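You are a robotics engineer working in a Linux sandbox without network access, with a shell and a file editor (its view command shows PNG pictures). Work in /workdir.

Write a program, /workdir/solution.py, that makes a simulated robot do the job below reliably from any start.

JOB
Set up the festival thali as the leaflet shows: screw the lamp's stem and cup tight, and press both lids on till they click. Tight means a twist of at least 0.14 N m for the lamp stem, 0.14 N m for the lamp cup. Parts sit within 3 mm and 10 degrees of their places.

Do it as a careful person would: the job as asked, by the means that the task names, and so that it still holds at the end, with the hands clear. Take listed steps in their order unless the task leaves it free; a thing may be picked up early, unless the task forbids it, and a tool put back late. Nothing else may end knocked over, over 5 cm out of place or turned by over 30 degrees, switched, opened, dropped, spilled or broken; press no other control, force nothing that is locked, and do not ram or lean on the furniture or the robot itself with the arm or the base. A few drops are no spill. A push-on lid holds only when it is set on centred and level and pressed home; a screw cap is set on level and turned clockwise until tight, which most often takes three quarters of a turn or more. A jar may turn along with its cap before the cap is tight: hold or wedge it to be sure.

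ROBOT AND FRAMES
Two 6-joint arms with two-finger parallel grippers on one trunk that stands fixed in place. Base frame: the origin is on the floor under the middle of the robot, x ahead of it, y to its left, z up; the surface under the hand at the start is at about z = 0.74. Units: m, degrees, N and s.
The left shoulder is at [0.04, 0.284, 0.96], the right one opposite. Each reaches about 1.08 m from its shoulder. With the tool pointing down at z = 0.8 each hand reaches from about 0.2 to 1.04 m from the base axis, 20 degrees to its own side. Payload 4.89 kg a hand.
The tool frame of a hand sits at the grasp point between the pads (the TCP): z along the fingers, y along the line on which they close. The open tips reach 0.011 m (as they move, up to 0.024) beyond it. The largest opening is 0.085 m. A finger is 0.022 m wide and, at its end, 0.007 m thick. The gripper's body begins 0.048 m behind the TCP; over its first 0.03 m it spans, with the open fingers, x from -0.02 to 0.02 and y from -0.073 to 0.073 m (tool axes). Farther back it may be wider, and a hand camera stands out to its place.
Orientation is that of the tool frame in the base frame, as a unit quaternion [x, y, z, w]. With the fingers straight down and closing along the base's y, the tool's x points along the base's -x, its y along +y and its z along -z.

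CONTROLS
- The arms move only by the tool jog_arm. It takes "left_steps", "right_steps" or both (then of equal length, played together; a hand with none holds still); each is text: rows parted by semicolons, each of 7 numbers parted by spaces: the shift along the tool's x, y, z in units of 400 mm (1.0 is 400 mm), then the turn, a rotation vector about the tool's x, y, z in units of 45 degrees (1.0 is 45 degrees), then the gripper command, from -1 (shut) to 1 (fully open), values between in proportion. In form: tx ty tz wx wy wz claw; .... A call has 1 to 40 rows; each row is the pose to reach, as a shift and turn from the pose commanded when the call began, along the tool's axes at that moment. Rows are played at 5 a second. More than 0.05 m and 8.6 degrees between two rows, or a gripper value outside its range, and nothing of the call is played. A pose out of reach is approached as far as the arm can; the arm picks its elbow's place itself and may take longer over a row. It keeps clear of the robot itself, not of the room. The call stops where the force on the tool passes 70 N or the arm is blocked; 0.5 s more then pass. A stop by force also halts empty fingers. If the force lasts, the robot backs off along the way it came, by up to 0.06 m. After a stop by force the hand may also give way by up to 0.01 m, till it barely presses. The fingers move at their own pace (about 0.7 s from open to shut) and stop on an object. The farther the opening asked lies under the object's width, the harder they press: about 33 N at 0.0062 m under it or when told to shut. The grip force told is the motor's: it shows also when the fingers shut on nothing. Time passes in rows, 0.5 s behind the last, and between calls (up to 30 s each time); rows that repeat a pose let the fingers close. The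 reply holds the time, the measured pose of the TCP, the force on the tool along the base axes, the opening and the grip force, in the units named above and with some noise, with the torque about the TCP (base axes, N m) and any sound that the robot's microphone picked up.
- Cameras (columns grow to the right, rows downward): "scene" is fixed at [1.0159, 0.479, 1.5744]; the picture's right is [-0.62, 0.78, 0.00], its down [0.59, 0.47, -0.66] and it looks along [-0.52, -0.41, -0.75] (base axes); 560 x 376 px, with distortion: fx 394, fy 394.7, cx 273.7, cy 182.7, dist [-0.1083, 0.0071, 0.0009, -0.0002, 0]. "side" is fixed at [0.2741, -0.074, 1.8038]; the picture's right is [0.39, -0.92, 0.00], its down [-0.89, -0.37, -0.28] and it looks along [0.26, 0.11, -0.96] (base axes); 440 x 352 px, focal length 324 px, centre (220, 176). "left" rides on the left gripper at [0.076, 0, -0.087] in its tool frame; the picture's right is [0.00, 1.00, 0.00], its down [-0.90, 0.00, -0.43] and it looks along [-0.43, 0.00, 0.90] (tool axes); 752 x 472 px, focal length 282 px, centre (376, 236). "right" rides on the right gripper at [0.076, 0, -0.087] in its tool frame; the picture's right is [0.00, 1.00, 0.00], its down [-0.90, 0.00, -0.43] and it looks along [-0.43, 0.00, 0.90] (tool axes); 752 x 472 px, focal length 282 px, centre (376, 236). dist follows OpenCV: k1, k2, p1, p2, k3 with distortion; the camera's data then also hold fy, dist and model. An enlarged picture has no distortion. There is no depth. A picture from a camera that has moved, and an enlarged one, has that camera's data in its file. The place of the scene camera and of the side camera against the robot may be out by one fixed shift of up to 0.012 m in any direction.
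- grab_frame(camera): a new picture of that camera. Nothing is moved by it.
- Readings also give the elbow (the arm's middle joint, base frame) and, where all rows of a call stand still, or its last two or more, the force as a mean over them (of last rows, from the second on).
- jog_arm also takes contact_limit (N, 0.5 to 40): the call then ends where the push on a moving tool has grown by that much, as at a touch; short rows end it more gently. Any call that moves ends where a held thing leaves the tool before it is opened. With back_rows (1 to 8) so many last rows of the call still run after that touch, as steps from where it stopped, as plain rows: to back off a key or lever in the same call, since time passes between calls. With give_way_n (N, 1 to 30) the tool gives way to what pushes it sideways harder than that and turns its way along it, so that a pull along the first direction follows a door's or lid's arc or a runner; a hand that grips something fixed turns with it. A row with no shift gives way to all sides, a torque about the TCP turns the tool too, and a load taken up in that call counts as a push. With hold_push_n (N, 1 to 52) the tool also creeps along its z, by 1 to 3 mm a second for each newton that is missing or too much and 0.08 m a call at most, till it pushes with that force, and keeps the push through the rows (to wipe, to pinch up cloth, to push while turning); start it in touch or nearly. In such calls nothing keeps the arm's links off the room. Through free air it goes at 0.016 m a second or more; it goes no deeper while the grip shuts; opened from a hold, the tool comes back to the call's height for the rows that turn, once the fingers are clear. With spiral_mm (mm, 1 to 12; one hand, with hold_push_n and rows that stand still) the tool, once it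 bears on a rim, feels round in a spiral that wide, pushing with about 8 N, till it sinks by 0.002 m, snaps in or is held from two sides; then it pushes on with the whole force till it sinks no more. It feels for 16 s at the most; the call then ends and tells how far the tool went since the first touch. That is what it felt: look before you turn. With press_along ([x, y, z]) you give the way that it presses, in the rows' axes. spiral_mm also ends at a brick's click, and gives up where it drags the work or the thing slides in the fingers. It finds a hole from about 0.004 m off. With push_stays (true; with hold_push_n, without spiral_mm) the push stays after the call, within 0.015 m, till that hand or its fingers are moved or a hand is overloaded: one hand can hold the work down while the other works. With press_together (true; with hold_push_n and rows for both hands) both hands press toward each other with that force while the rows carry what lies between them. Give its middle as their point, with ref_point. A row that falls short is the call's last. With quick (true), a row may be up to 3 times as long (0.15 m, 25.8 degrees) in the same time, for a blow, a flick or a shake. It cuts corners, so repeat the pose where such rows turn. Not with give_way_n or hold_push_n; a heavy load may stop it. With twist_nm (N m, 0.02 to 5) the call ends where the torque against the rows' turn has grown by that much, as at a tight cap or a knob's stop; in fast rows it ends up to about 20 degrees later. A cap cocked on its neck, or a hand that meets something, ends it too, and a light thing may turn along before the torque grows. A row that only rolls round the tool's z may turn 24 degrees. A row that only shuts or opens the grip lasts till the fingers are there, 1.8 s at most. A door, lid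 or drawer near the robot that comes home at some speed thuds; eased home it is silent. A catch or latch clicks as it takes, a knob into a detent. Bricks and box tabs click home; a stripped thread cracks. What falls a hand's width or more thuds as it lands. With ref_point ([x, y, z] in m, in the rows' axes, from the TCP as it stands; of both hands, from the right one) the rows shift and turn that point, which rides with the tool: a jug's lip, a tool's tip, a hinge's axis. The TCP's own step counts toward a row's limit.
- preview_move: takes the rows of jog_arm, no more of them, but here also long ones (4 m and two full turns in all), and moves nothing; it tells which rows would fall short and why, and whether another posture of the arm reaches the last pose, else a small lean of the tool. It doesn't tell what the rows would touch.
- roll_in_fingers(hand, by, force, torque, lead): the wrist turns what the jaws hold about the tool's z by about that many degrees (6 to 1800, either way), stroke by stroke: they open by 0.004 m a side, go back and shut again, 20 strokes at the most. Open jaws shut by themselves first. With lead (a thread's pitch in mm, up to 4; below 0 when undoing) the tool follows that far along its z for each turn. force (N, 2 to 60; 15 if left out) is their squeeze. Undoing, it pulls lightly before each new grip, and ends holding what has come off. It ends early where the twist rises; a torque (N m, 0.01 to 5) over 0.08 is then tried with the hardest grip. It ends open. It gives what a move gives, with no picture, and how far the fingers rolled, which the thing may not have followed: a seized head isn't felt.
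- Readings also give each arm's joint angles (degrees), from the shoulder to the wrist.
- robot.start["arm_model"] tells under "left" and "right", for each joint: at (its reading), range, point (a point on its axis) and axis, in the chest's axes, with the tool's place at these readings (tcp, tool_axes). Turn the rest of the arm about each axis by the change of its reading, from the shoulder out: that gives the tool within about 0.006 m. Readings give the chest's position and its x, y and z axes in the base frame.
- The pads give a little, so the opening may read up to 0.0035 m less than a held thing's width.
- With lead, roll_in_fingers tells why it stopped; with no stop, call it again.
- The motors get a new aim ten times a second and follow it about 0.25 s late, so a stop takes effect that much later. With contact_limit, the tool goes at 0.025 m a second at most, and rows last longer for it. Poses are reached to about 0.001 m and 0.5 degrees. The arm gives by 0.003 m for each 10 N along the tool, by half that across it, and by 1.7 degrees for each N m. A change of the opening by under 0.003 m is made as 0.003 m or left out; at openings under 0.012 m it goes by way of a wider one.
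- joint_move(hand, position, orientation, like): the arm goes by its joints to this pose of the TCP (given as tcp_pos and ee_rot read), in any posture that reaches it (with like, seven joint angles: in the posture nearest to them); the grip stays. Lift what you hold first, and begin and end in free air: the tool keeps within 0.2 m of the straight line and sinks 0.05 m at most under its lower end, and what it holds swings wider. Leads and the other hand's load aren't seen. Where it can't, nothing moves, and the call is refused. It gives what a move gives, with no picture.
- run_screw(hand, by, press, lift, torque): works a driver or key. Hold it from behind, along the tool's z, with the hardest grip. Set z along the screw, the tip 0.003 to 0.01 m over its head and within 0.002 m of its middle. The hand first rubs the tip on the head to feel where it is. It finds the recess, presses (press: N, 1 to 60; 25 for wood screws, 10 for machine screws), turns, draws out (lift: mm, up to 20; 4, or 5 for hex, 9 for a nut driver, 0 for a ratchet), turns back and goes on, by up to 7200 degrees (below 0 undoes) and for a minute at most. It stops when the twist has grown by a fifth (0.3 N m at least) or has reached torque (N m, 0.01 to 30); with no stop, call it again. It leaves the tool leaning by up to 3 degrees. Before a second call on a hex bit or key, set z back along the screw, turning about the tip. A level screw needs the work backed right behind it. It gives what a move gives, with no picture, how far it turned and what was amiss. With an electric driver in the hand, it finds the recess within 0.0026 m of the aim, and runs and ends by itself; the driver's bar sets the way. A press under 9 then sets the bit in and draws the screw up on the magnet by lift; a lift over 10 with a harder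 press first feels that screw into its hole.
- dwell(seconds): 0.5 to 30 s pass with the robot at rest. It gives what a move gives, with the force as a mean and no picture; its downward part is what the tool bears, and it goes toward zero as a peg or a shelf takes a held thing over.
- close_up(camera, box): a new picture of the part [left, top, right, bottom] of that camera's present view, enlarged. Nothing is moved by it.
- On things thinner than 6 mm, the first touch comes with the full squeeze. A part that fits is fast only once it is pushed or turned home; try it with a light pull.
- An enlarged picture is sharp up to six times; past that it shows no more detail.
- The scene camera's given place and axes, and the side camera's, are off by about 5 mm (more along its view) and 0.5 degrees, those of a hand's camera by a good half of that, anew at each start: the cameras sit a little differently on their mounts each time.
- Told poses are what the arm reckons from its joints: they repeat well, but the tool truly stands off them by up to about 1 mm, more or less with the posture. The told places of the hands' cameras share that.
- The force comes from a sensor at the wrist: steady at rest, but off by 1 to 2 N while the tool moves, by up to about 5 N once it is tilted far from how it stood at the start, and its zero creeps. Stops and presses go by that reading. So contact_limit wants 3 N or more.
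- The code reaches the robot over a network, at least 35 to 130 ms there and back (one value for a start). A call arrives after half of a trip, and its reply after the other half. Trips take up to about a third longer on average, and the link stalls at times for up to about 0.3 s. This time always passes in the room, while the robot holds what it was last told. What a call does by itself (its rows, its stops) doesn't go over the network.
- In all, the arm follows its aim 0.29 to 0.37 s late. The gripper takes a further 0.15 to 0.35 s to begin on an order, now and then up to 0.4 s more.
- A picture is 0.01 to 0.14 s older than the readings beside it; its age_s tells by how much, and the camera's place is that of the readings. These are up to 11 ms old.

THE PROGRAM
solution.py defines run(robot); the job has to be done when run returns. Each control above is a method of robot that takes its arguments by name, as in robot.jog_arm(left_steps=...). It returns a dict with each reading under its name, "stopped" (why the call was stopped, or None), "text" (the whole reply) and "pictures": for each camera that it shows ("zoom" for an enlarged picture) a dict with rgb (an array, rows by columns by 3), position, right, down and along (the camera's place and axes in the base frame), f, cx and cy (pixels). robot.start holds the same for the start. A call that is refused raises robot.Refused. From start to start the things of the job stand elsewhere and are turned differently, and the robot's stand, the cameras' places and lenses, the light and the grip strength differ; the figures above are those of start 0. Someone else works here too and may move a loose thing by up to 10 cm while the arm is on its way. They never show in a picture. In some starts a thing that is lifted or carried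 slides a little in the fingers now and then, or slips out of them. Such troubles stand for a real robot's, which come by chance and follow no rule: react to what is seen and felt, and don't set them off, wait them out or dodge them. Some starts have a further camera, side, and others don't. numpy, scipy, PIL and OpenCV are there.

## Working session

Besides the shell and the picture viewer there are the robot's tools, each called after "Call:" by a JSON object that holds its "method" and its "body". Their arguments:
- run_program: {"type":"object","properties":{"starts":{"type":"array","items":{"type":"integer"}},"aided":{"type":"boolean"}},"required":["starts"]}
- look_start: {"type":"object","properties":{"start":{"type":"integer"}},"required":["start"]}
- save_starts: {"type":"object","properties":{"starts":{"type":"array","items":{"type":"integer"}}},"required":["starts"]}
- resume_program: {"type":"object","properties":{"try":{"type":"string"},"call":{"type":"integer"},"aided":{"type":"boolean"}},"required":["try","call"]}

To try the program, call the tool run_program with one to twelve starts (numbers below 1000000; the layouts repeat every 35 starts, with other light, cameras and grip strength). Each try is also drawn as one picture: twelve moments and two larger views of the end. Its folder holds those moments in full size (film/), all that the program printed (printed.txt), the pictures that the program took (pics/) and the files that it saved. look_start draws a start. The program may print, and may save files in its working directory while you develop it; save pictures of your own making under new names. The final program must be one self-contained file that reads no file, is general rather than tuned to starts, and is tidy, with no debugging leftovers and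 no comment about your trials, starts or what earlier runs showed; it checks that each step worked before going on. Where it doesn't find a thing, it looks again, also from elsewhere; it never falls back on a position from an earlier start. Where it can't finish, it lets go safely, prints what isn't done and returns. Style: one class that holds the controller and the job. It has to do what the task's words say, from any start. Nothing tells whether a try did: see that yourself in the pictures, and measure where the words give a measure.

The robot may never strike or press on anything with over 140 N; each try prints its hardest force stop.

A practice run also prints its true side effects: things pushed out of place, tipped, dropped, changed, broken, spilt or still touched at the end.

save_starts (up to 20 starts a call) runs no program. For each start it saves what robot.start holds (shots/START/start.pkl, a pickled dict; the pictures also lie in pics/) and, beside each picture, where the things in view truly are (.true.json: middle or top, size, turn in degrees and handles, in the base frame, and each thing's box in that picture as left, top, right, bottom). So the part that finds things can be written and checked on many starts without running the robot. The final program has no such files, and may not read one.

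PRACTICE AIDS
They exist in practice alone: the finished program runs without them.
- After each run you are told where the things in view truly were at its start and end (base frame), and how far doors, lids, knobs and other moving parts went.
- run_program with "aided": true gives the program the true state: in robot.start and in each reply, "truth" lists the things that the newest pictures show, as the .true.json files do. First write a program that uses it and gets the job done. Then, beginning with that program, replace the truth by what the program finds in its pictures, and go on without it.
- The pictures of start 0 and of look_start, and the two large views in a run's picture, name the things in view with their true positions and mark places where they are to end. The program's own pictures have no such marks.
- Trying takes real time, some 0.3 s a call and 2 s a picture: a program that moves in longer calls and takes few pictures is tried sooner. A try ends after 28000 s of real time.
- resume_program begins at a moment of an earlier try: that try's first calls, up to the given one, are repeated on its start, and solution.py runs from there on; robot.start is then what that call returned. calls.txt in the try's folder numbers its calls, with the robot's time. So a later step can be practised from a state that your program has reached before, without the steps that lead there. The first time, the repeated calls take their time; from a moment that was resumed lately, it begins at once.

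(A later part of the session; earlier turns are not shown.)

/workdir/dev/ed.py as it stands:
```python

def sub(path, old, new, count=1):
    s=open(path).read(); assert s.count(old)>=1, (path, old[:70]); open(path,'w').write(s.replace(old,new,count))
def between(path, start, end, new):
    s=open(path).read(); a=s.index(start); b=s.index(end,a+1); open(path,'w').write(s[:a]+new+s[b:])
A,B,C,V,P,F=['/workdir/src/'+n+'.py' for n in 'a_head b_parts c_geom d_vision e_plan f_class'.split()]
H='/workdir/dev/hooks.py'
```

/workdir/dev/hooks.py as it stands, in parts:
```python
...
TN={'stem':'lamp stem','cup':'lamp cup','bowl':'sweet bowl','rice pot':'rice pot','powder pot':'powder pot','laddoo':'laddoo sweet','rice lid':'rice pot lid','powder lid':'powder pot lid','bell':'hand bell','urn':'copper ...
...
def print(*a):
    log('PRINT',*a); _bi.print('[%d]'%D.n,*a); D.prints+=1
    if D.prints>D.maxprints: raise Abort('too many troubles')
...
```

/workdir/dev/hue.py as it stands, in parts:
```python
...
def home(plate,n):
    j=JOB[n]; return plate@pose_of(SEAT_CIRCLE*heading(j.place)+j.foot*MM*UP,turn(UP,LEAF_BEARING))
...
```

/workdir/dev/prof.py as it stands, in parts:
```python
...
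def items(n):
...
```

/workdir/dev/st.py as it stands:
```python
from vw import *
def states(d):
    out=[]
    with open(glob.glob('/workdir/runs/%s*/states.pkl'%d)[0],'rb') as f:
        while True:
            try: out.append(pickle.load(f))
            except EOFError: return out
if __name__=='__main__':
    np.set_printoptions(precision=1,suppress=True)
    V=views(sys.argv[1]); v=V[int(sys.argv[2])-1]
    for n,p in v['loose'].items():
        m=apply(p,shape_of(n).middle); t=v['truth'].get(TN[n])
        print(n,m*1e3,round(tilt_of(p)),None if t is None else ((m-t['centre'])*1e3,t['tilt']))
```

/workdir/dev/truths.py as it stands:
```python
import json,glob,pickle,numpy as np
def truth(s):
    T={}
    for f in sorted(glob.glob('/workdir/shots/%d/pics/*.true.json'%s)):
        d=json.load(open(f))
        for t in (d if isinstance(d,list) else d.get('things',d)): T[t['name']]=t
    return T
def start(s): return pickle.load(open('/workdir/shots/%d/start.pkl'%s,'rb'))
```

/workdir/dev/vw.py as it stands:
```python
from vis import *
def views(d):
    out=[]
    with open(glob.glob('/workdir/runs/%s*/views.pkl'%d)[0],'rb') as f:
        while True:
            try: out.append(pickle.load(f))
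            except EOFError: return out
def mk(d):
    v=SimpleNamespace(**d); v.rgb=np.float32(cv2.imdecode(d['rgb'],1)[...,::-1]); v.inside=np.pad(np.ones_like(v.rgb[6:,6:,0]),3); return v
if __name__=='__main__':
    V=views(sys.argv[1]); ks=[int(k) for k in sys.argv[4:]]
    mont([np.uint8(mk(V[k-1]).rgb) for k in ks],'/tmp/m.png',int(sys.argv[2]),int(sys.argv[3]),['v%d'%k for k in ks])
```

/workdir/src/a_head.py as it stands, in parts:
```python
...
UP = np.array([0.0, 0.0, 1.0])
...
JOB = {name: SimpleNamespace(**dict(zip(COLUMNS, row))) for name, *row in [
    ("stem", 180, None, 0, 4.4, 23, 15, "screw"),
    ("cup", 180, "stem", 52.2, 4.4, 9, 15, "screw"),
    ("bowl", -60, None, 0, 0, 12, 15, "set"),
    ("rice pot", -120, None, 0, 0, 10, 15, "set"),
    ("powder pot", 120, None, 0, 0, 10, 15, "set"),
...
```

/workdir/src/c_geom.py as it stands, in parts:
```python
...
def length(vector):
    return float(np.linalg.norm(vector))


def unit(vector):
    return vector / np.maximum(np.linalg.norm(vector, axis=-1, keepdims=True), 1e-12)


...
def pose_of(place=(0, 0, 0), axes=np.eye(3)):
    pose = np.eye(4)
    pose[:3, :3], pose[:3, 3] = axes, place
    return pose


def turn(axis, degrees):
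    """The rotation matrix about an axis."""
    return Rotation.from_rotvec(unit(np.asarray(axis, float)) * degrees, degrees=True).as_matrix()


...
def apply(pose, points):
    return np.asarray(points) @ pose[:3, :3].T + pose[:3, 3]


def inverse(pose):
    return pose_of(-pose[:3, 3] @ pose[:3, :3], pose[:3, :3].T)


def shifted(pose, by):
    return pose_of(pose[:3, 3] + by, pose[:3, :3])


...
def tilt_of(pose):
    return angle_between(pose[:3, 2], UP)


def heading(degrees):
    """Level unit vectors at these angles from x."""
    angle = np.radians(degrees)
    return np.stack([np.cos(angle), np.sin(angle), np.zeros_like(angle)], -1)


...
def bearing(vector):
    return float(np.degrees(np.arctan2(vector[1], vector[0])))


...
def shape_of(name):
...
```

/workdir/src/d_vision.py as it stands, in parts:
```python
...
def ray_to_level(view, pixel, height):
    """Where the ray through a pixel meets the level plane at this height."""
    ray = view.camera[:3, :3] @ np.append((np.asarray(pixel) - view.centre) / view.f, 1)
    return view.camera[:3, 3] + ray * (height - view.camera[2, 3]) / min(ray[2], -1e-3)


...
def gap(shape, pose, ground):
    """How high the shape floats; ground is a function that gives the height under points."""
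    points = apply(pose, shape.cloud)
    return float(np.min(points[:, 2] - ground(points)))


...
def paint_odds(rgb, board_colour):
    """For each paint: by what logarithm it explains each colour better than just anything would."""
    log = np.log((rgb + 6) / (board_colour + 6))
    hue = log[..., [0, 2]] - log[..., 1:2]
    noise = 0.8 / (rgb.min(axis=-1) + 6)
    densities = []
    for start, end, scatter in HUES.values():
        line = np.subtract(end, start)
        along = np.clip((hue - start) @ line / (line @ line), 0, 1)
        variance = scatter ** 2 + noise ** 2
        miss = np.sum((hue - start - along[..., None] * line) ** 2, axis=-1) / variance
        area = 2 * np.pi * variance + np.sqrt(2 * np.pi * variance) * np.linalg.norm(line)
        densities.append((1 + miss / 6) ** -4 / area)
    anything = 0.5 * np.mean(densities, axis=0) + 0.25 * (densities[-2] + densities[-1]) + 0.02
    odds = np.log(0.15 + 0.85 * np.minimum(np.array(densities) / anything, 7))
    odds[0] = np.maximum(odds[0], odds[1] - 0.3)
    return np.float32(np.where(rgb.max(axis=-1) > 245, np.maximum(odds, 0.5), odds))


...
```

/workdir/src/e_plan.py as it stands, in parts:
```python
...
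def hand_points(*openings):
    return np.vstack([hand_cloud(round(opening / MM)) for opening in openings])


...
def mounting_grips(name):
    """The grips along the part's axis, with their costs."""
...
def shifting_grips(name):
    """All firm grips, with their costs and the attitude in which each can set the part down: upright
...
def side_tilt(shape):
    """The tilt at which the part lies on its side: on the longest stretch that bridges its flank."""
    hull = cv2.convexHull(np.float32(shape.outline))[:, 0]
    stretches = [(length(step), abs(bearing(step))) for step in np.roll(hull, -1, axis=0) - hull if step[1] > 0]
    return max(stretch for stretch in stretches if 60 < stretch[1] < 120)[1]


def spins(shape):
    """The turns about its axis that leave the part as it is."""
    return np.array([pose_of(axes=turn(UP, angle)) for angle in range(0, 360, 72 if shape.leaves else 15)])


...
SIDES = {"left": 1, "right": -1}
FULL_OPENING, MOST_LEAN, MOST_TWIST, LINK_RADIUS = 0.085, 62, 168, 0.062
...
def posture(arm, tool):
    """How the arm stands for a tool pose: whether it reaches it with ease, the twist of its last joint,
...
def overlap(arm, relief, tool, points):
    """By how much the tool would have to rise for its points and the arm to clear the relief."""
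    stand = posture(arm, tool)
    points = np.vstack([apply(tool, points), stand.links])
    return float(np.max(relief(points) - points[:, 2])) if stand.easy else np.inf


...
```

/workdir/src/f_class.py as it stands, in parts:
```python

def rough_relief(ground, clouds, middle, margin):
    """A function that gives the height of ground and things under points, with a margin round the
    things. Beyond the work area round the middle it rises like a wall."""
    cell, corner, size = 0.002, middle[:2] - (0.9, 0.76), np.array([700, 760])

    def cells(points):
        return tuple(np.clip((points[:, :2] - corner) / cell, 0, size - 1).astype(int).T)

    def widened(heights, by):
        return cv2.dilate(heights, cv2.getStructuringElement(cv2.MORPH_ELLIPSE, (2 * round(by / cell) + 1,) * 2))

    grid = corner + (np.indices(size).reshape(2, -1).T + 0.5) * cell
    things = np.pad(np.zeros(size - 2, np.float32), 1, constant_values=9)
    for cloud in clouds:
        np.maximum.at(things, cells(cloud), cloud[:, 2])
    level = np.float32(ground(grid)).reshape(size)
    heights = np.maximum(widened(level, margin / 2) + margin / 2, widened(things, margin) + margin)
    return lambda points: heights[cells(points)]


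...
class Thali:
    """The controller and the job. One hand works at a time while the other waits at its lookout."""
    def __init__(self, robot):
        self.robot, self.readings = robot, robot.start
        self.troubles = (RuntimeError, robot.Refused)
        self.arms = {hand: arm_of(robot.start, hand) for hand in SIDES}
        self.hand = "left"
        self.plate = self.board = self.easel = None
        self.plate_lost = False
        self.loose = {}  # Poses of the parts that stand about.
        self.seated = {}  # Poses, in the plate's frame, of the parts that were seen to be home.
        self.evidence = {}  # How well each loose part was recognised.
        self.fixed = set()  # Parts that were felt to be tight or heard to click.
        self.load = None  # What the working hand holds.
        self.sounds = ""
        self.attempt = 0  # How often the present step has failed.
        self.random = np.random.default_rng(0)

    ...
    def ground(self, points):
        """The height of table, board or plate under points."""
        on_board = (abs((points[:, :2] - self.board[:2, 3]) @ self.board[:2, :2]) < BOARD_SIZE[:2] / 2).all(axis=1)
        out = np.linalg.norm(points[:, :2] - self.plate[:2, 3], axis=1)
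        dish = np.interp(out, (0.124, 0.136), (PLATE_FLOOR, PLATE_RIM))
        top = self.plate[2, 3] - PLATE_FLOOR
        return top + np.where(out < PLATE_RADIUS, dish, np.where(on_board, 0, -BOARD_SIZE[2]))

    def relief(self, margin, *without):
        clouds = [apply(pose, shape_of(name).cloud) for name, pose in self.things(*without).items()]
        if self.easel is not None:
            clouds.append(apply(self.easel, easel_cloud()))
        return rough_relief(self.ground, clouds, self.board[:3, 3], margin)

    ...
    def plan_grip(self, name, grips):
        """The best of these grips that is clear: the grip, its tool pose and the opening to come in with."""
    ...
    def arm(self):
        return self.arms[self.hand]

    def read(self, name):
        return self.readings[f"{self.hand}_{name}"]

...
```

View /tmp/m.png

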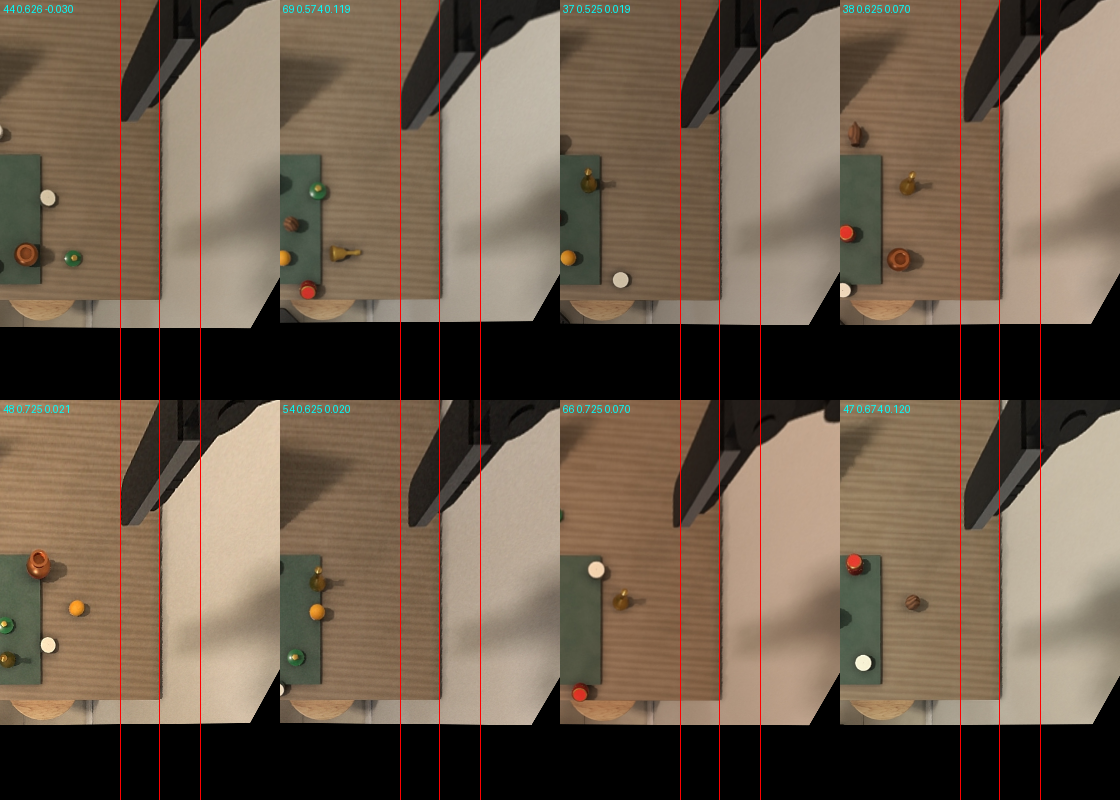

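```bash
cd /workdir/dev; cat > t.py <<'EOF'
from st import *
from truths import *
np.set_printoptions(precision=3,suppress=True)
S=states('019_start69'); n,s=[x for x in S if x[0]==502][0]
class R: Refused=ValueError
r=R(); r.start=start(34); X=Thali(r); vars(X).update(s)
g,tool,op=X.plan_grip('bell',shifting_grips('bell')); arm=X.arm
def pts(tool):
    roll = tool[:3, 3] - arm.hand * tool[:3, 2]
    out = max(length((roll - arm.base)[:2]), 0.2)
    across = heading(bearing(roll - arm.base) - np.degrees(np.arcsin(arm.aside / out)) + 90)
    link = np.cross(tool[:3, 2], across); bend = roll - arm.link * unit(link); wrist = bend - arm.aside * across
    return roll,bend,wrist,across
print(vars(arm).keys(),arm.aside,arm.link,arm.hand,arm.base,X.board[:3,3])
print(tool)
for back in (0,.02,.05,.07):
    t=shifted(tool,-back*tool[:3,2]); print(back,t[:3,3],*pts(t),posture(arm,t).links[:,1].min()-X.board[1,3])
for p in ([.4929,-.3312,.8265],[.4868,-.3339,.8352]):
    t=pose_of(p,tool[:3,:3]); print(*pts(t),posture(arm,t).links[:,1].min()-X.board[1,3])
v=mk(views('019_start47')[70]); 
for px in [(345,20),(410,20),(385,250),(445,250)]:
    print(px,[ (ray_to_level(v,px,z)-v.board[:3,3])[:2] for z in (0,.08,.1)])
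EOF
python3 t.py
```

```text
dict_keys(['base', 'upper', 'fore', 'aside', 'link', 'hand', 'mount', 'fault', 'board_colour', 'f', 'size', 'opening']) 0.1339556214328959 0.09999212599486398 0.24209001999840318 [ 0.06 -0.42  0.96] [0.574 0.119 0.75 ]
[[ 0.043 -0.999 -0.024  0.49 ]
 [-0.868 -0.049  0.494 -0.337]
 [-0.495  0.    -0.869  0.769]
 [ 0.     0.     0.     1.   ]]
0 [ 0.49  -0.337  0.769] [ 0.496 -0.457  0.979] [ 0.406 -0.42   1.003] [ 0.355 -0.543  1.003] [0.386 0.923 0.   ] -0.7241165729080018
0.02 [ 0.491 -0.347  0.786] [ 0.497 -0.467  0.997] [ 0.408 -0.428  1.022] [ 0.354 -0.55   1.022] [0.405 0.914 0.   ] -0.7310766480406031
0.05 [ 0.491 -0.362  0.812] [ 0.497 -0.482  1.023] [ 0.41  -0.44   1.049] [ 0.352 -0.561  1.049] [0.434 0.901 0.   ] -0.7415503954542738
0.07 [ 0.492 -0.372  0.83 ] [ 0.498 -0.492  1.04 ] [ 0.412 -0.448  1.067] [ 0.351 -0.568  1.067] [0.452 0.892 0.   ] -0.7485615841891718
[ 0.499 -0.451  1.037] [ 0.408 -0.415  1.06 ] [ 0.359 -0.539  1.06 ] [0.371 0.929 0.   ] -0.7202280924278229
[ 0.493 -0.454  1.046] [ 0.403 -0.417  1.069] [ 0.352 -0.54   1.069] [0.382 0.924 0.   ] -0.7213565267599876
(345, 20) [array([-0.444, -0.746]), array([-0.424, -0.723]), array([-0.419, -0.717])]
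(410, 20) [array([-0.445, -0.703]), array([-0.424, -0.682]), array([-0.419, -0.677])]
(385, 250) [array([-0.315, -0.737]), array([-0.303, -0.714]), array([-0.3  , -0.709])]
(445, 250) [array([-0.315, -0.695]), array([-0.303, -0.674]), array([-0.3  , -0.669])]
```

```bash
cd /workdir/dev; python3 - <<'EOF'
from ed import *
between(P,'def rough_relief','\n\n\n# ---' if '\n\n\n# ---' in open(P).read().split('def rough_relief')[1] else '    return lambda points: heights','''def rough_relief(ground, clouds, corner, margin):
    """A function that gives the height of ground and things under points, with a margin round the
    things. Outside the work area, whose near right corner is given, it rises like a wall."""
    cell, size = 0.002, np.array([700, 760])

    def cells(points):
        return tuple(np.clip((points[:, :2] - corner) / cell + 1, 0, size + 1).astype(int).T)

    def widened(heights, by):
        return cv2.dilate(heights, cv2.getStructuringElement(cv2.MORPH_ELLIPSE, (2 * round(by / cell) + 1,) * 2))

    things = np.zeros(size + 2, np.float32)
    for cloud in clouds:
        np.maximum.at(things, cells(cloud), cloud[:, 2])
    level = np.float32(ground(corner + (np.indices(size).reshape(2, -1).T + 0.5) * cell)).reshape(size)
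    heights = np.maximum(widened(level, margin / 2) + margin / 2, widened(things[1:-1, 1:-1], margin) + margin)
    heights = np.pad(heights, 1, constant_values=9)
''')
sub(F,'return rough_relief(self.ground, clouds, self.board[:3, 3], margin)','return rough_relief(self.ground, clouds, self.board[:2, 3] - (0.9, self.elbow_room), margin)')
sub(F,'''        self.plate_lost = False
        self.loose''','''        self.plate_lost = False
        self.elbow_room = 0.703  # How far to the right of the board's middle the table ends at a wall.
        self.loose''')
sub(V,'''    return np.float32(np.where(rgb.max(axis=-1) > 245, np.maximum(odds, 0.5), odds))''','''    glare = (rgb.max(axis=-1) > 245) | (rgb[..., 1] > 2.1 * board_colour[1])
    return np.float32(np.where(glare, np.maximum(odds, 0.5), odds))''')
EOF
tail -22 ../src/e_plan.py; time python3 off.py 2>&1 | sed 's/ | stem([0-9]*) lean[0-9]* phi[0-9]* rest[0-9]* w[0-9]*//' | cut -c1-230
```

```text
    roll = bearing((lean.as_matrix() @ start[:3, :3]).T @ goal[:3, 0])
    twist = posture(arm, goal).twist - posture(arm, start).twist
    roll = twist + nearest_zero(roll - twist, 360)
    corners = np.array([start[:3, 3], *([] if via is None else [via]), goal[:3, 3]])
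    along = np.cumsum([0, *np.linalg.norm(np.diff(corners, axis=0), axis=1) + 1e-9])
    count = int(max(along[-1] / pace, (np.degrees(lean.magnitude()) + abs(roll)) / 7.5)) + 1
    shares = np.arange(1, count + 1)[:, None] / count
    places = np.hstack([np.interp(shares * along[-1], along, column) for column in corners.T])
    axes = (Rotation.from_rotvec(shares * lean.as_rotvec()).as_matrix() @ start[:3, :3]
            @ Rotation.from_rotvec(shares * roll * UP, degrees=True).as_matrix())
    return [pose_of(*pair) for pair in zip(places, axes)]


def overlap(arm, relief, tool, points):
    """By how much the tool would have to rise for its points and the arm to clear the relief."""
    stand = posture(arm, tool)
    points = np.vstack([apply(tool, points), stand.links])
    return float(np.max(relief(points) - points[:, 2])) if stand.easy else np.inf


def at_least(pose, height):
    return shifted(pose, max(0, height - pose[2, 3]) * UP)
0  2s
1  1s
2  | rice pot(18) lean14 phi20 rest0 w40 2s
3  | coconut(82) lean26 phi60 rest0 w35 3s
4  | rice lid(24) lean14 phi10 rest0 w40 1s
5  1s
6  1s
7  1s
8  1s
9  | laddoo(151) lean28 phi130 rest70 w36 2s
10  | crown(37) lean17 phi20 rest0 w53 2s
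11  1s
12  1s
13  | stem(99) NONE | coconut(82) NONE 3s
14  1s
15  2s
16  1s
17  1s
18  1s
19  | rice pot(0) NONE 3s
20  1s
21  1s
22  1s
23  1s
24  1s
25  1s
26  | powder lid(20) lean10 phi10 rest0 w40 2s
27  1s
28  | cup(27) lean17 phi10 rest0 w48 | bowl(28) lean8 phi20 rest0 w55 | crown(48) lean28 phi20 rest0 w53 2s
29  | rice pot(24) lean4 phi20 rest0 w40 1s
30  1s
31  | rice lid(0) lean10 phi10 rest0 w40 1s
32  | cup(38) lean18 phi20 rest0 w48 1s
33  1s
34  | powder lid(20) lean10 phi10 rest0 w40 | bell(101) lean51 phi50 rest0 w27 2sTraceback (most recent call last):
  File "<stdin>", line 2, in <module>
IndexError: list index out of range

real	0m49.342s
user	1m17.280s
sys	0m4.958s
```

```bash
cd /workdir/dev; python3 - <<'EOF'
from ed import *
between(F,'def rough_relief','    return lambda points: heights','''def rough_relief(ground, clouds, corner, margin):
    """A function that gives the height of ground and things under points, with a margin round the
    things. Outside the work area, whose near right corner is given, it rises like a wall."""
    cell, size = 0.002, np.array([700, 760])

    def cells(points):
        return tuple(np.clip((points[:, :2] - corner) / cell + 1, 0, size + 1).astype(int).T)

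    def widened(heights, by):
        return cv2.dilate(heights, cv2.getStructuringElement(cv2.MORPH_ELLIPSE, (2 * round(by / cell) + 1,) * 2))

    things = np.zeros(size + 2, np.float32)
    for cloud in clouds:
        np.maximum.at(things, cells(cloud), cloud[:, 2])
    level = np.float32(ground(corner + (np.indices(size).reshape(2, -1).T + 0.5) * cell)).reshape(size)
    heights = np.maximum(widened(level, margin / 2) + margin / 2, widened(things[1:-1, 1:-1], margin) + margin)
    heights = np.pad(heights, 1, constant_values=9)
''')
sub(F,'return rough_relief(self.ground, clouds, self.board[:3, 3], margin)','return rough_relief(self.ground, clouds, self.board[:2, 3] - (0.9, self.elbow_room), margin)')
sub(F,'''        self.plate_lost = False
        self.loose''','''        self.plate_lost = False
        self.elbow_room = 0.703  # How far to the right of the board's middle the table ends at a wall.
        self.loose''')
sub(V,'''    return np.float32(np.where(rgb.max(axis=-1) > 245, np.maximum(odds, 0.5), odds))''','''    glare = (rgb.max(axis=-1) > 245) | (rgb[..., 1] > 2.1 * board_colour[1])
    return np.float32(np.where(glare, np.maximum(odds, 0.5), odds))''')
EOF
time python3 off.py 2>&1 | sed 's/ | stem([0-9]*) lean[0-9]* phi[0-9]* rest[0-9]* w[0-9]*//' | grep '|' | cut -c1-230; python3 - <<'EOF'
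from truths import *
for s,n in [(13,'lamp stem'),(13,'model coconut'),(19,'rice pot')]:
    T=truth(s); print(s,T[n],T['green project board']['centre'],T['thali leaflet']['centre'],T['thali leaflet']['yaw'])
EOF
```

```text
2  | rice pot(18) lean14 phi20 rest0 w40 2s
3  | coconut(82) lean26 phi60 rest0 w35 2s
4  | rice lid(24) lean14 phi10 rest0 w40 1s
9  | laddoo(151) lean28 phi130 rest70 w36 2s
10  | crown(37) lean17 phi20 rest0 w53 2s
13  | stem(99) NONE | coconut(82) NONE 3s
19  | rice pot(0) NONE 3s
26  | powder lid(20) lean10 phi10 rest0 w40 2s
27  | tea light(29) lean19 phi10 rest0 w38 1s
28  | cup(27) lean17 phi10 rest0 w48 | bowl(28) lean8 phi20 rest0 w55 | crown(48) lean28 phi20 rest0 w53 2s
29  | rice pot(24) lean4 phi20 rest0 w40 1s
31  | rice lid(0) lean10 phi10 rest0 w40 1s
32  | cup(38) lean18 phi20 rest0 w48 1s
34  | powder lid(20) lean10 phi10 rest0 w40 | bell(101) lean51 phi50 rest0 w27 2s
real	0m49.227s
user	1m16.585s
sys	0m5.984s
Traceback (most recent call last):
  File "<stdin>", line 3, in <module>
KeyError: 'thali leaflet'
```

```bash
cd /workdir/dev; python3 - <<'EOF'
from truths import *
for s,n in [(13,'lamp stem'),(13,'model coconut'),(19,'rice pot')]:
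    T=truth(s); print(s,T[n],T['green project board']['centre'],T.get('thali leaflet'))
EOF
cat > t.py <<'EOF'
from st import *
from truths import *
np.set_printoptions(precision=3,suppress=True)
for run,name in (('019_start48','coconut'),('019_start66','urn')):
    S=states(run); n,s=S[-1]; print(run,n,s['hand'],s['loose'].get(name),s['plate'][:3,3],s['easel'][:3,3],bearing(s['easel'][:3,0]),list(s['seated']))
EOF
python3 t.py; ./lg 019_start48 687 720 | head -20; ./lg 019_start66 598 700 | head -40
```

```text
13 {'name': 'lamp stem', 'centre': [0.842, 0.385, 0.764], 'size': [0.038, 0.038, 0.06], 'yaw': 147.0, 'tilt': 99, 'foot_top_z': [0.74, 0.788], 'box': [75, 238, 89, 260]} [0.725, 0.02, 0.744] None
13 {'name': 'model coconut', 'centre': [0.926, -0.165, 0.757], 'size': [0.035, 0.035, 0.053], 'yaw': 96.0, 'tilt': 82, 'foot_top_z': [0.73, 0.784], 'box': [191, 108, 205, 121]} [0.725, 0.02, 0.744] None
19 {'name': 'rice pot', 'centre': [0.875, 0.231, 0.756], 'size': [0.04, 0.04, 0.032], 'yaw': -137.0, 'tilt': 0, 'foot_top_z': [0.74, 0.772], 'box': [178, 291, 193, 307]} [0.625, 0.02, 0.744] None
019_start48 742 right [[ 0.009  0.151  0.988  0.9  ]
 [-0.988 -0.154  0.033 -0.165]
 [ 0.157 -0.977  0.148  0.754]
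 [ 0.     0.     0.     1.   ]] [ 0.735 -0.011  0.755] [1.059 0.09  0.741] -3.0518774989491164 ['stem', 'cup', 'bowl', 'rice pot', 'powder pot', 'laddoo', 'rice lid', 'powder lid', 'bell', 'urn', 'tea light', 'crown']
019_start66 723 left [[ 0.926  0.339  0.167  0.727]
 [-0.27   0.284  0.92  -0.055]
 [ 0.264 -0.897  0.355  0.772]
 [ 0.     0.     0.     1.   ]] [0.733 0.071 0.754] [1.074 0.073 0.739] 9.364145655202346 ['stem', 'cup', 'bowl', 'rice pot', 'powder pot', 'laddoo', 'rice lid', 'powder lid', 'bell']
687 plate [735. -10.9 754.8] yaw 6.42 tilt 0.00 s0.59
687 fol crown v222 e0.64 p1.75 ev1.50 sure 3 [820.2 -1. 824.7] tilt 0 err [-2.8 1. -1.3] tt 0
687 rec crown v222 e0.63 p1.73 ev1.58 sure 4 [820.1 -1.1 825. ] tilt 0 err [-2.9 0.9 -1. ] tt 0
687 SEATED crown [-0.3 -0.2 -1.1] tilt 0.0
687 install left coconut
690 inspect right coconut
694 rec coconut v225 e0.79 p1.79 ev1.30 sure 6 [ 925.8 -164.2 757.8] tilt 82 err [-0.2 0.8 0.8] tt 82
694 grip None
694 grip None
694 PRINT install coconut: no grip is clear
696 install right coconut
698 inspect right coconut
702 rec coconut v228 e0.73 p1.78 ev1.18 sure 6 [ 925.6 -164.1 757.3] tilt 81 err [-0.4 0.9 0.3] tt 82
702 grip None
702 grip None
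702 PRINT install coconut: no grip is clear
704 install right coconut
706 inspect right coconut
710 fol coconut v231 e0.77 p1.81 ev1.29 sure 3 [ 925.9 -164. 757.5] tilt 81 err [-0.1 1. 0.5] tt 82
710 grip None
598 plate [733.2 71.2 754.5] yaw 0.01 tilt 0.00 s0.59
598 fol bell v202 e0.58 p0.09 ev0.33 sure 3 [776.1 145.8 792.1] tilt 0 err [ 0.1 -0.2 0.1] tt 0
598 SEATED bell [-0.2 -0.1 -0.3] tilt 0.0
598 install left urn
602 inspect left urn
606 rec urn v205 e0.65 p1.69 ev1.96 sure 4 [ 631.8 -133.5 777.9] tilt 0 err [-0.2 0.5 -0.1] tt 0
606 grip lean 0 slope 0.00 w 56.2 open 74 twist -34 phi 0 rest None
611 fol urn v206 e0.81 p1.73 ev2.28 sure 6 [ 631.5 -133.5 777.6] tilt 1 err [-0.5 0.5 -0.4] tt 0
612 jog {cl: 5} [ 632.1 -133.9 787.2] F [-0.2, -0.2, -0.5] w 0.0739 0.0 | | 
617 fol urn v207 e0.75 p1.69 ev2.00 sure 3 [ 631.7 -133.1 777.6] tilt 0 err [-0.3 -0.1 -0.4] tt 0
617 held [ 0.4 0.1 38.9] lean 0.1 bias -0.1
617 seat left
618 jog {} [749.4 -5. 847.6] F [-0.6, -0.7, -1.0] w 0.0408 0.0 | the held thing left the tool; the commanded pose is now the | the held thing left the tool; the commanded
618 PRINT install urn: it slipped out of the fingers
620 install left urn
629 rec tea light v213 e0.71 p1.79 ev0.79 sure 6 [ 508.3 -448. 760.6] tilt 102 err [-332.7 -129. 3.6] tt 0
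630 rec tea light v214 e0.43 p1.81 ev0.31 sure 6 [ 519.2 -488.4 760.3] tilt 98 err [-321.8 -169.4 3.3] tt 0
632 search_plate right urn
642 rec urn v224 e0.76 p1.44 ev2.11 sure 6 [730.5 -27.5 782.6] tilt 69 err [-1.5 1.5 -0.4] tt 69
648 rec urn v230 e0.74 p1.46 ev2.05 sure 6 [730.5 -27.5 782.7] tilt 69 err [-1.5 1.5 -0.3] tt 69
661 inspect left urn
665 rec urn v244 e0.69 p1.50 ev1.88 sure 6 [732. -28.6 781.9] tilt 69 err [-0. 0.4 -1.1] tt 69
665 grip None
665 grip None
665 PRINT install urn: no grip is clear
667 install left urn
671 inspect left urn
675 rec urn v247 e0.68 p1.47 ev1.82 sure 6 [731.8 -28.6 782.4] tilt 69 err [-0.2 0.4 -0.6] tt 69
675 grip None
675 grip None
675 PRINT install urn: no grip is clear
677 install left urn
681 inspect left urn
685 rec urn v250 e0.72 p1.47 ev1.94 sure 6 [731.8 -28.6 782.2] tilt 69 err [-0.2 0.4 -0.8] tt 69
685 grip None
685 grip None
685 PRINT install urn: no grip is clear
687 install left urn
691 inspect left urn
695 rec urn v253 e0.72 p1.44 ev1.91 sure 6 [731.9 -28.6 782.3] tilt 69 err [-0.1 0.4 -0.7] tt 69
```

```bash
cd /workdir/runs; for r in 018_* 019_*; do echo "== $r: $(grep -c ' seat \| set_aside ' $r/log.txt) carries"; grep "left the tool\|PRINT" $r/log.txt | grep -v "not seen at\|not found\|not where\|no grip\|blocked" | sed -E 's/  */ /g' | cut -c1-120; done; cat 019_start66/printed.txt | tail -5
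```

```text
== 018_start37: 3 carries
 88 136 44 PRINT install stem: it is not seen clearly in the fingers
 264 406 66 PRINT install cup: it has moved
 277 431 70 PRINT install cup: it has moved
 295 462 74 jog {} [542.5 287.6 875.9] F [-0.1, -0.4, -0.1] w 0.0324 0.0 | stopped in row 8 (left hand): the held thing 
 295 464 74 PRINT install cup: it slipped out of the fingers
== 018_start38: 25 carries
 416 669 53 PRINT install laddoo: it has slid in the fingers
 458 719 57 PRINT install laddoo: it has slid in the fingers
 533 822 63 PRINT install laddoo: it has slid in the fingers
 575 875 67 PRINT install laddoo: it has slid in the fingers
 616 923 70 jog {} [602. -85.4 828.5] F [0.1, -0.1, 1.3] w 0.0331 0.1 | stopped in row 7 (right hand): the held thing le
 616 925 70 PRINT install laddoo: it slipped out of the fingers
 652 960 74 PRINT install laddoo: it has slid in the fingers
 697 1012 78 PRINT install laddoo: it has slid in the fingers
 791 1154 85 PRINT install laddoo: it has slid in the fingers
 801 1170 85 PRINT Giving up: 8 attempts failed
== 018_start44: 22 carries
 462 770 60 PRINT install laddoo: it has slid in the fingers
 504 820 63 PRINT install laddoo: it has slid in the fingers
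 543 870 66 PRINT install laddoo: it has slid in the fingers
 583 919 69 PRINT install laddoo: it has slid in the fingers
 612 968 72 PRINT install laddoo: it has slid in the fingers
 643 1022 74 PRINT install laddoo: it has slid in the fingers
 683 1076 76 PRINT install laddoo: it slipped out of the fingers
 856 1176 105 PRINT Giving up: 8 attempts failed
== 018_start56: 22 carries
 299 512 44 PRINT install rice pot: it is not seen clearly in the fingers
 328 559 47 PRINT install rice pot: it is not seen clearly in the fingers
 356 607 49 PRINT install rice pot: it is not seen clearly in the fingers
 452 764 57 PRINT install laddoo: it has slid in the fingers
 482 810 59 PRINT install laddoo: it has slid in the fingers
 521 860 62 PRINT install laddoo: it has slid in the fingers
 558 907 65 jog {} [ 576.5 -139.6 827.4] F [0.3, -0.2, -0.8] w 0.0336 0.0 | stopped in row 6 (right hand): the held thin
 558 909 65 PRINT install laddoo: it slipped out of the fingers
 586 942 68 PRINT install laddoo: it has slid in the fingers
 627 995 71 PRINT install laddoo: it has slid in the fingers
== 019_start37: 12 carries
 182 335 48 jog {} [524.9 305.2 858. ] F [0.2, -0.1, -0.4] w 0.0324 0.0 | stopped in row 5 (left hand): the held thing l
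 182 337 48 PRINT install cup: it slipped out of the fingers
== 019_start38: 11 carries
== 019_start44: 17 carries
 329 570 51 PRINT install powder pot: it has moved
== 019_start47: 2 carries
 546 1021 586 PRINT Giving up: 8 attempts failed
== 019_start48: 17 carries
 107 161 35 jog {} [650.1 32.9 824. ] F [-0.1, 0.3, 0.5] w 0.0095 0.1 | stopped in row 18 (left hand): the held thing le
 107 166 35 PRINT install stem: it slipped out of the fingers
== 019_start54: 14 carries
== 019_start66: 14 carries
 618 1020 120 jog {} [749.4 -5. 847.6] F [-0.6, -0.7, -1.0] w 0.0408 0.0 | stopped in row 12 (left hand): the held thing
 618 1024 120 PRINT install urn: it slipped out of the fingers
== 019_start69: 11 carries
 448 745 67 jog {} [485.3 349.1 840.2] F [-0.2, 0.1, 0.1] w 0.0 23.2 | stopped in row 9 (left hand): the held thing left
 448 748 67 PRINT install powder lid: it slipped out of the fingers
[695] install urn: no grip is clear
[703] install urn: no grip is clear
[713] install urn: no grip is clear
[723] install urn: no grip is clear
ABORT too many troubles
```

```bash
cd /workdir/dev; ./lg 019_start48 72 215 | grep -v " rec " | head -70
```

```text
72 grip None
72 grip lean 39 slope 0.00 w 27.7 open 46 twist 42 phi 60 rest 0
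76 fol stem v47 e0.67 p1.76 ev1.31 sure 3 [842.8 384.9 763.7] tilt 99 err [ 0.8 -0.1 -0.3] tt 99
77 jog {cl: 5} [838.6 387.9 776.9] F [0.3, -1.8, 2.5] w 0.0464 0.0 | | 
82 fol stem v48 e0.59 p1.78 ev0.92 sure 3 [842.1 385.8 764.1] tilt 99 err [ 0.1 -0.2 0.1] tt 99
82 held [-21.5 0. 26.8] lean 59.9 bias -0.1
82 set_aside left
85 fol stem v49 e0.59 p1.77 ev0.90 sure 3 [785.6 341.3 794. ] tilt 0 err [-0.4 0.3 -0. ] tt 0
85 held [-22. 0.1 26.8] lean 59.9 bias -0.1
86 put_down_here left
87 jog {cl: 4} [791.7 352. 789.9] F [-3.8, -0.8, -1.6] w 0.0277 36.8 | | 
88 jog {cl: 4} [792.2 351.7 781.1] F [-3.3, -1.5, 0.0] w 0.0277 37.1 | TOUCH
91 inspect left stem
95 grip lean 0 slope 0.00 w 27.7 open 46 twist 4 phi 0 rest None
100 fol stem v52 e0.74 p1.79 ev1.55 sure 3 [785.4 341. 779. ] tilt 0 err [-0.6 -0. -0. ] tt 0
101 jog {cl: 5} [785.5 341.4 796.3] F [-0.1, 0.9, 1.0] w 0.046 0.0 | | 
106 fol stem v53 e0.74 p1.80 ev1.42 sure 6 [785.6 340.5 779. ] tilt 1 err [-0.4 0.5 0. ] tt 0
106 held [ 0.1 0.5 46.8] lean 0.6 bias -0.5
106 seat left
107 jog {} [650.1 32.9 824. ] F [-0.1, 0.3, 0.5] w 0.0095 0.1 | the held thing left the tool; the commanded pose is now the | the held thing left the tool; the commanded 
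107 PRINT install stem: it slipped out of the fingers
109 install left stem
133 search_plate right stem
162 inspect left stem
166 grip None
166 grip lean 40 slope 0.00 w 27.7 open 46 twist -158 phi 60 rest 0
171 fol stem v103 e0.70 p0.65 ev0.88 sure 6 [664.8 91.1 769.7] tilt 100 err [-0.2 1.1 -0.3] tt 100
172 jog {cl: 5} [671.1 82.6 781.5] F [0.4, 3.0, -0.1] w 0.0464 0.0 | | 
177 fol stem v104 e0.61 p0.87 ev0.66 sure 3 [665.1 89.7 770. ] tilt 100 err [ 0.1 -0.3 0. ] tt 100
177 held [-25.9 0.3 30. ] lean 60.2 bias 0.2
177 set_aside left
180 fol stem v105 e0.67 p1.81 ev1.05 sure 6 [624.6 201.8 795.5] tilt 1 err [ 0.6 -0.2 0.5] tt 0
180 held [-24.9 0.3 30. ] lean 59.4 bias 0.2
181 put_down_here left
182 jog {cl: 4} [637.8 201.6 794.5] F [-2.2, 1.8, -3.2] w 0.0277 36.5 | | 
183 jog {cl: 4} [637.7 201.4 786.5] F [-2.8, 1.5, -1.1] w 0.0277 36.8 | TOUCH
186 inspect left stem
190 grip lean 0 slope 0.00 w 27.7 open 46 twist -8 phi 0 rest None
195 fol stem v108 e0.75 p1.79 ev1.56 sure 3 [624.4 201.3 778.9] tilt 0 err [ 0.4 0.3 -0.1] tt 0
196 jog {cl: 5} [623.9 201.9 795.6] F [-0.1, 0.7, 0.2] w 0.046 0.0 | | 
201 fol stem v109 e0.73 p1.77 ev1.40 sure 6 [624.2 201.4 778.9] tilt 0 err [ 0.2 0.4 -0.1] tt 0
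201 held [-0. 0.1 47.4] lean 0.6 bias -0.2
201 seat left
203 fol stem v110 e0.69 p1.26 ev1.12 sure 6 [648.3 20.3 800.6] tilt 0 err [ 0.3 0.3 -0.4] tt 1
203 held [ 0.1 -0.1 53.7] lean 0.3 bias -0.2
204 plate [733.7 -3. 754.9] yaw 6.40 tilt 0.00 s0.06
204 PRINT install stem: the plate is not where it was
204 set_aside left
206 fol stem v112 e0.73 p1.77 ev1.46 sure 3 [624.1 202.3 795.6] tilt 0 err [ 0.1 0.3 -0.4] tt 0
206 held [ 0.3 0.2 52.9] lean 0.3 bias -0.2
207 put_down_here left
208 jog {cl: 4} [624.7 201.9 810.8] F [0.1, 0.6, -1.4] w 0.0277 36.7 | | 
209 jog {cl: 4} [624.4 202. 801.9] F [0.2, 0.3, 0.0] w 0.0277 36.6 | TOUCH
214 find_plate left
```

```bash
cd /workdir/dev; cat > t.py <<'EOF'
from st import *
for r in '48 44 37 38 54 66 69 47'.split():
  last={}
  for k,d in enumerate(views('019_start'+r)):
    for n,t in d['truth'].items():
        c=np.array(t['centre'])
        if n in last and length(c-last[n][0])>.004 and (n not in TN.values() or (not d['load'] and length(c[:2]-d['truth']['thali plate']['centre'][:2])>.14 and TN.get(last[n][2])!=n)): print(r,'v',k+1,'call',last[n][1],d['call'],n,last[n][0],c,t['yaw'],'tool',d['tool'][:3,3].round(3))
        last[n]=c,d['call'],d['load'] and d['load'][0]
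EOF
python3 t.py; ./lg 019_start48 107 135 all | grep -v " rec " | head; ./lg 019_start48 214 240 | head -20
```

```text
48 v 54 call 106 111 powder pot [ 0.735 -0.158  0.765] [ 0.738 -0.171  0.765] -110.0 tool [0.673 0.401 1.172]
48 v 54 call 106 111 thali plate [0.735 0.02  0.757] [ 0.737 -0.01   0.757] -83.0 tool [0.673 0.401 1.172]
44 v 97 call 324 329 powder pot [ 0.509 -0.303  0.765] [ 0.566 -0.316  0.765] 66.0 tool [ 0.509 -0.303  0.811]
107 jog {} [650.1 32.9 824. ] F [-0.1, 0.3, 0.5] w 0.0095 0.1 | the held thing left the tool; the commanded pose is now the | the held thing left the tool; the commanded 
107 PRINT install stem: it slipped out of the fingers
107 let_go_safely left
109 install left stem
109 survey left left
116 survey left right
133 search_plate right stem
214 find_plate left
217 plate [735.7 -9.5 755.9] yaw 6.80 tilt 0.07 s0.46
217 install left stem
219 inspect left stem
223 rec stem v117 e0.63 p1.59 ev1.23 sure 4 [623.9 202.2 779.4] tilt 0 err [-0.1 0.2 0.4] tt 0
223 grip lean 0 slope 0.00 w 27.7 open 46 twist 7 phi 0 rest None
228 fol stem v118 e0.74 p1.76 ev1.54 sure 3 [624.3 202.1 778.6] tilt 0 err [ 0.3 0.1 -0.4] tt 0
229 jog {cl: 5} [624.5 203.1 796.6] F [-0.3, 0.2, 0.2] w 0.0464 0.1 | | 
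234 fol stem v119 e0.75 p1.78 ev1.43 sure 6 [623.9 202.2 778.9] tilt 0 err [-0.1 0.2 -0.1] tt 0
234 held [ 0.1 -0.5 47.6] lean 0.5 bias -0.4
234 seat left
236 fol stem v120 e0.72 p1.35 ev1.22 sure 3 [649.7 -19.6 809. ] tilt 1 err [-0.3 0.4 -1. ] tt 0
236 held [-0.2 -0. 47.9] lean 0.5 bias -0.4
237 plate [736.4 -10. 754.7] yaw 6.83 tilt 0.00 s0.42
```

```bash
cd /workdir/dev; cat > t.py <<'EOF'
from st import *
from truths import *
import time
np.set_printoptions(precision=3,suppress=True)
class R: Refused=ValueError
def allgrips(X,name,grips,margin,spare,first=True):
    shape,pose=shape_of(name),X.loose[name]
    if not shape.leaves: pose = pose_of(pose[:3, 3], turn(UP, bearing(pose[:3, 2])) @ turn((0, 1, 0), tilt_of(pose)))
    turns=pose@spins(shape); tight=X.relief(margin,name); out=[]; n=0
    for g in sorted(grips,key=lambda g:g.cost):
        tools=turns@g.tool; leans=np.degrees(np.arccos(np.clip(-tools[:,2,2],-1,1)))
        for k in np.flatnonzero(leans<MOST_LEAN):
            n+=1; hand=hand_points(g.width,g.width+spare)
            if all(overlap(X.arm,tight,shifted(tools[k],-b*tools[k][:3,2]),hand)<0 for b in (0,.02,.045,.07)):
                out.append((round(g.cost,1),round(leans[k]),round(g.width*1e3),n))
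                if first: return out
    return out
if __name__=='__main__':
  for run,name in (('019_start48','coconut'),('019_start66','urn')):
    S=states(run); n,s=S[-1]; r=R(); r.start=start(13); X=Thali(r); vars(X).update(s)
    print(name,len(shifting_grips(name)))
    for X.hand in SIDES:
        for m,sp in((.003,.009),(.001,.005)):
            t0=time.time(); o=allgrips(X,name,shifting_grips(name),m,sp,False); print(X.hand,m,sp,len(o),o[:4],'%.1f'%(time.time()-t0))
EOF
python3 t.py
```

```text
coconut 1691
left 0.003 0.009 21 [(np.float64(7.5), 41, 35, 9642), (np.float64(7.5), 41, 35, 9666), (np.float64(7.5), 41, 35, 9787), (np.float64(7.5), 41, 35, 9790)] 1.6
left 0.001 0.005 35 [(np.float64(7.4), 32, 34, 9628), (np.float64(7.5), 41, 35, 9642), (np.float64(7.5), 41, 35, 9666), (np.float64(7.5), 41, 35, 9773)] 1.6
right 0.003 0.009 525 [(np.float64(6.0), 15, 35, 6075), (np.float64(6.1), 15, 35, 6093), (np.float64(6.1), 8, 35, 6101), (np.float64(6.2), 8, 35, 6128)] 2.1
right 0.001 0.005 615 [(np.float64(6.0), 15, 35, 6075), (np.float64(6.1), 15, 35, 6084), (np.float64(6.1), 15, 35, 6093), (np.float64(6.1), 8, 35, 6101)] 2.2
urn 2945
left 0.003 0.009 2 [(np.float64(7.6), 21, 39, 17342), (np.float64(7.6), 21, 39, 17352)] 3.7
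left 0.001 0.005 214 [(np.float64(1.0), 56, 38, 2289), (np.float64(1.1), 60, 38, 2661), (np.float64(1.1), 56, 38, 2662), (np.float64(1.3), 60, 38, 3775)] 3.9
right 0.003 0.009 7 [(np.float64(7.0), 53, 56, 16056), (np.float64(7.0), 53, 56, 16063), (np.float64(7.3), 53, 56, 17061), (np.float64(7.3), 53, 56, 17068)] 3.5
right 0.001 0.005 340 [(np.float64(2.1), 23, 56, 6737), (np.float64(2.2), 16, 56, 6827), (np.float64(2.4), 23, 56, 7331), (np.float64(2.4), 23, 56, 7344)] 3.8
```

```bash
cd /workdir/dev; cp t.py ag.py; cat > t.py <<'EOF'
from ag import *
from scipy.spatial import cKDTree
S=states('019_start54'); n,s=S[0]; r=R(); r.start=start(19); X=Thali(r); vars(X).update(s); rng=np.random.default_rng(1)
names=list(JOB)
for name in names[5:]:
    X.seated={n:inverse(X.plate)@X.home(n) for n in names[:names.index(name)]}; sh=shape_of(name); res=[]
    X.loose={}; tree=cKDTree(np.vstack([apply(p,shape_of(n).cloud) for n,p in X.things().items()]))
    while len(res)<14:
        t=0 if rng.random()<.4 else side_tilt(sh); A=turn(UP,rng.uniform(0,360))@turn((0,1,0),t)
        m=X.plate[:3,3]+.13*np.sqrt(rng.random())*heading(rng.uniform(0,360)); p=pose_of(m-A@sh.middle,A); p=shifted(p,-gap(sh,p,X.ground)*UP)
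        d=tree.query(apply(p,sh.cloud))[0].min()
        if d<.0025 or d>.012: continue
        X.loose={name:p}; code='-'
        for c,(m_,sp) in zip('ab',((.003,.009),(.0012,.005))):
            ok=False
            for X.hand in SIDES: ok=ok or bool(allgrips(X,name,mounting_grips(name),m_,sp) or allgrips(X,name,shifting_grips(name),m_,sp))
            if ok: code=c; break
        res.append(code.upper() if t==0 and code!='-' else code if code!='-' else ('!' if t==0 else '-'))
    print(name,''.join(res),flush=True)
EOF
time python3 t.py
```

```text
laddoo aAaaaAAaAaaAAa
rice lid aaaAAaaaaaaA-a
powder lid AaaAab-aaAaAaA
bell aaAaaaaaaAaAaa
urn aaaAaaabAaAaAa
tea light aAaA-aAabaaaAa
crown AAaaAAAAaAaaAa
coconut AaAaaaaAaAaAaa
real	1m25.865s
user	1m37.462s
sys	0m1.350s
```

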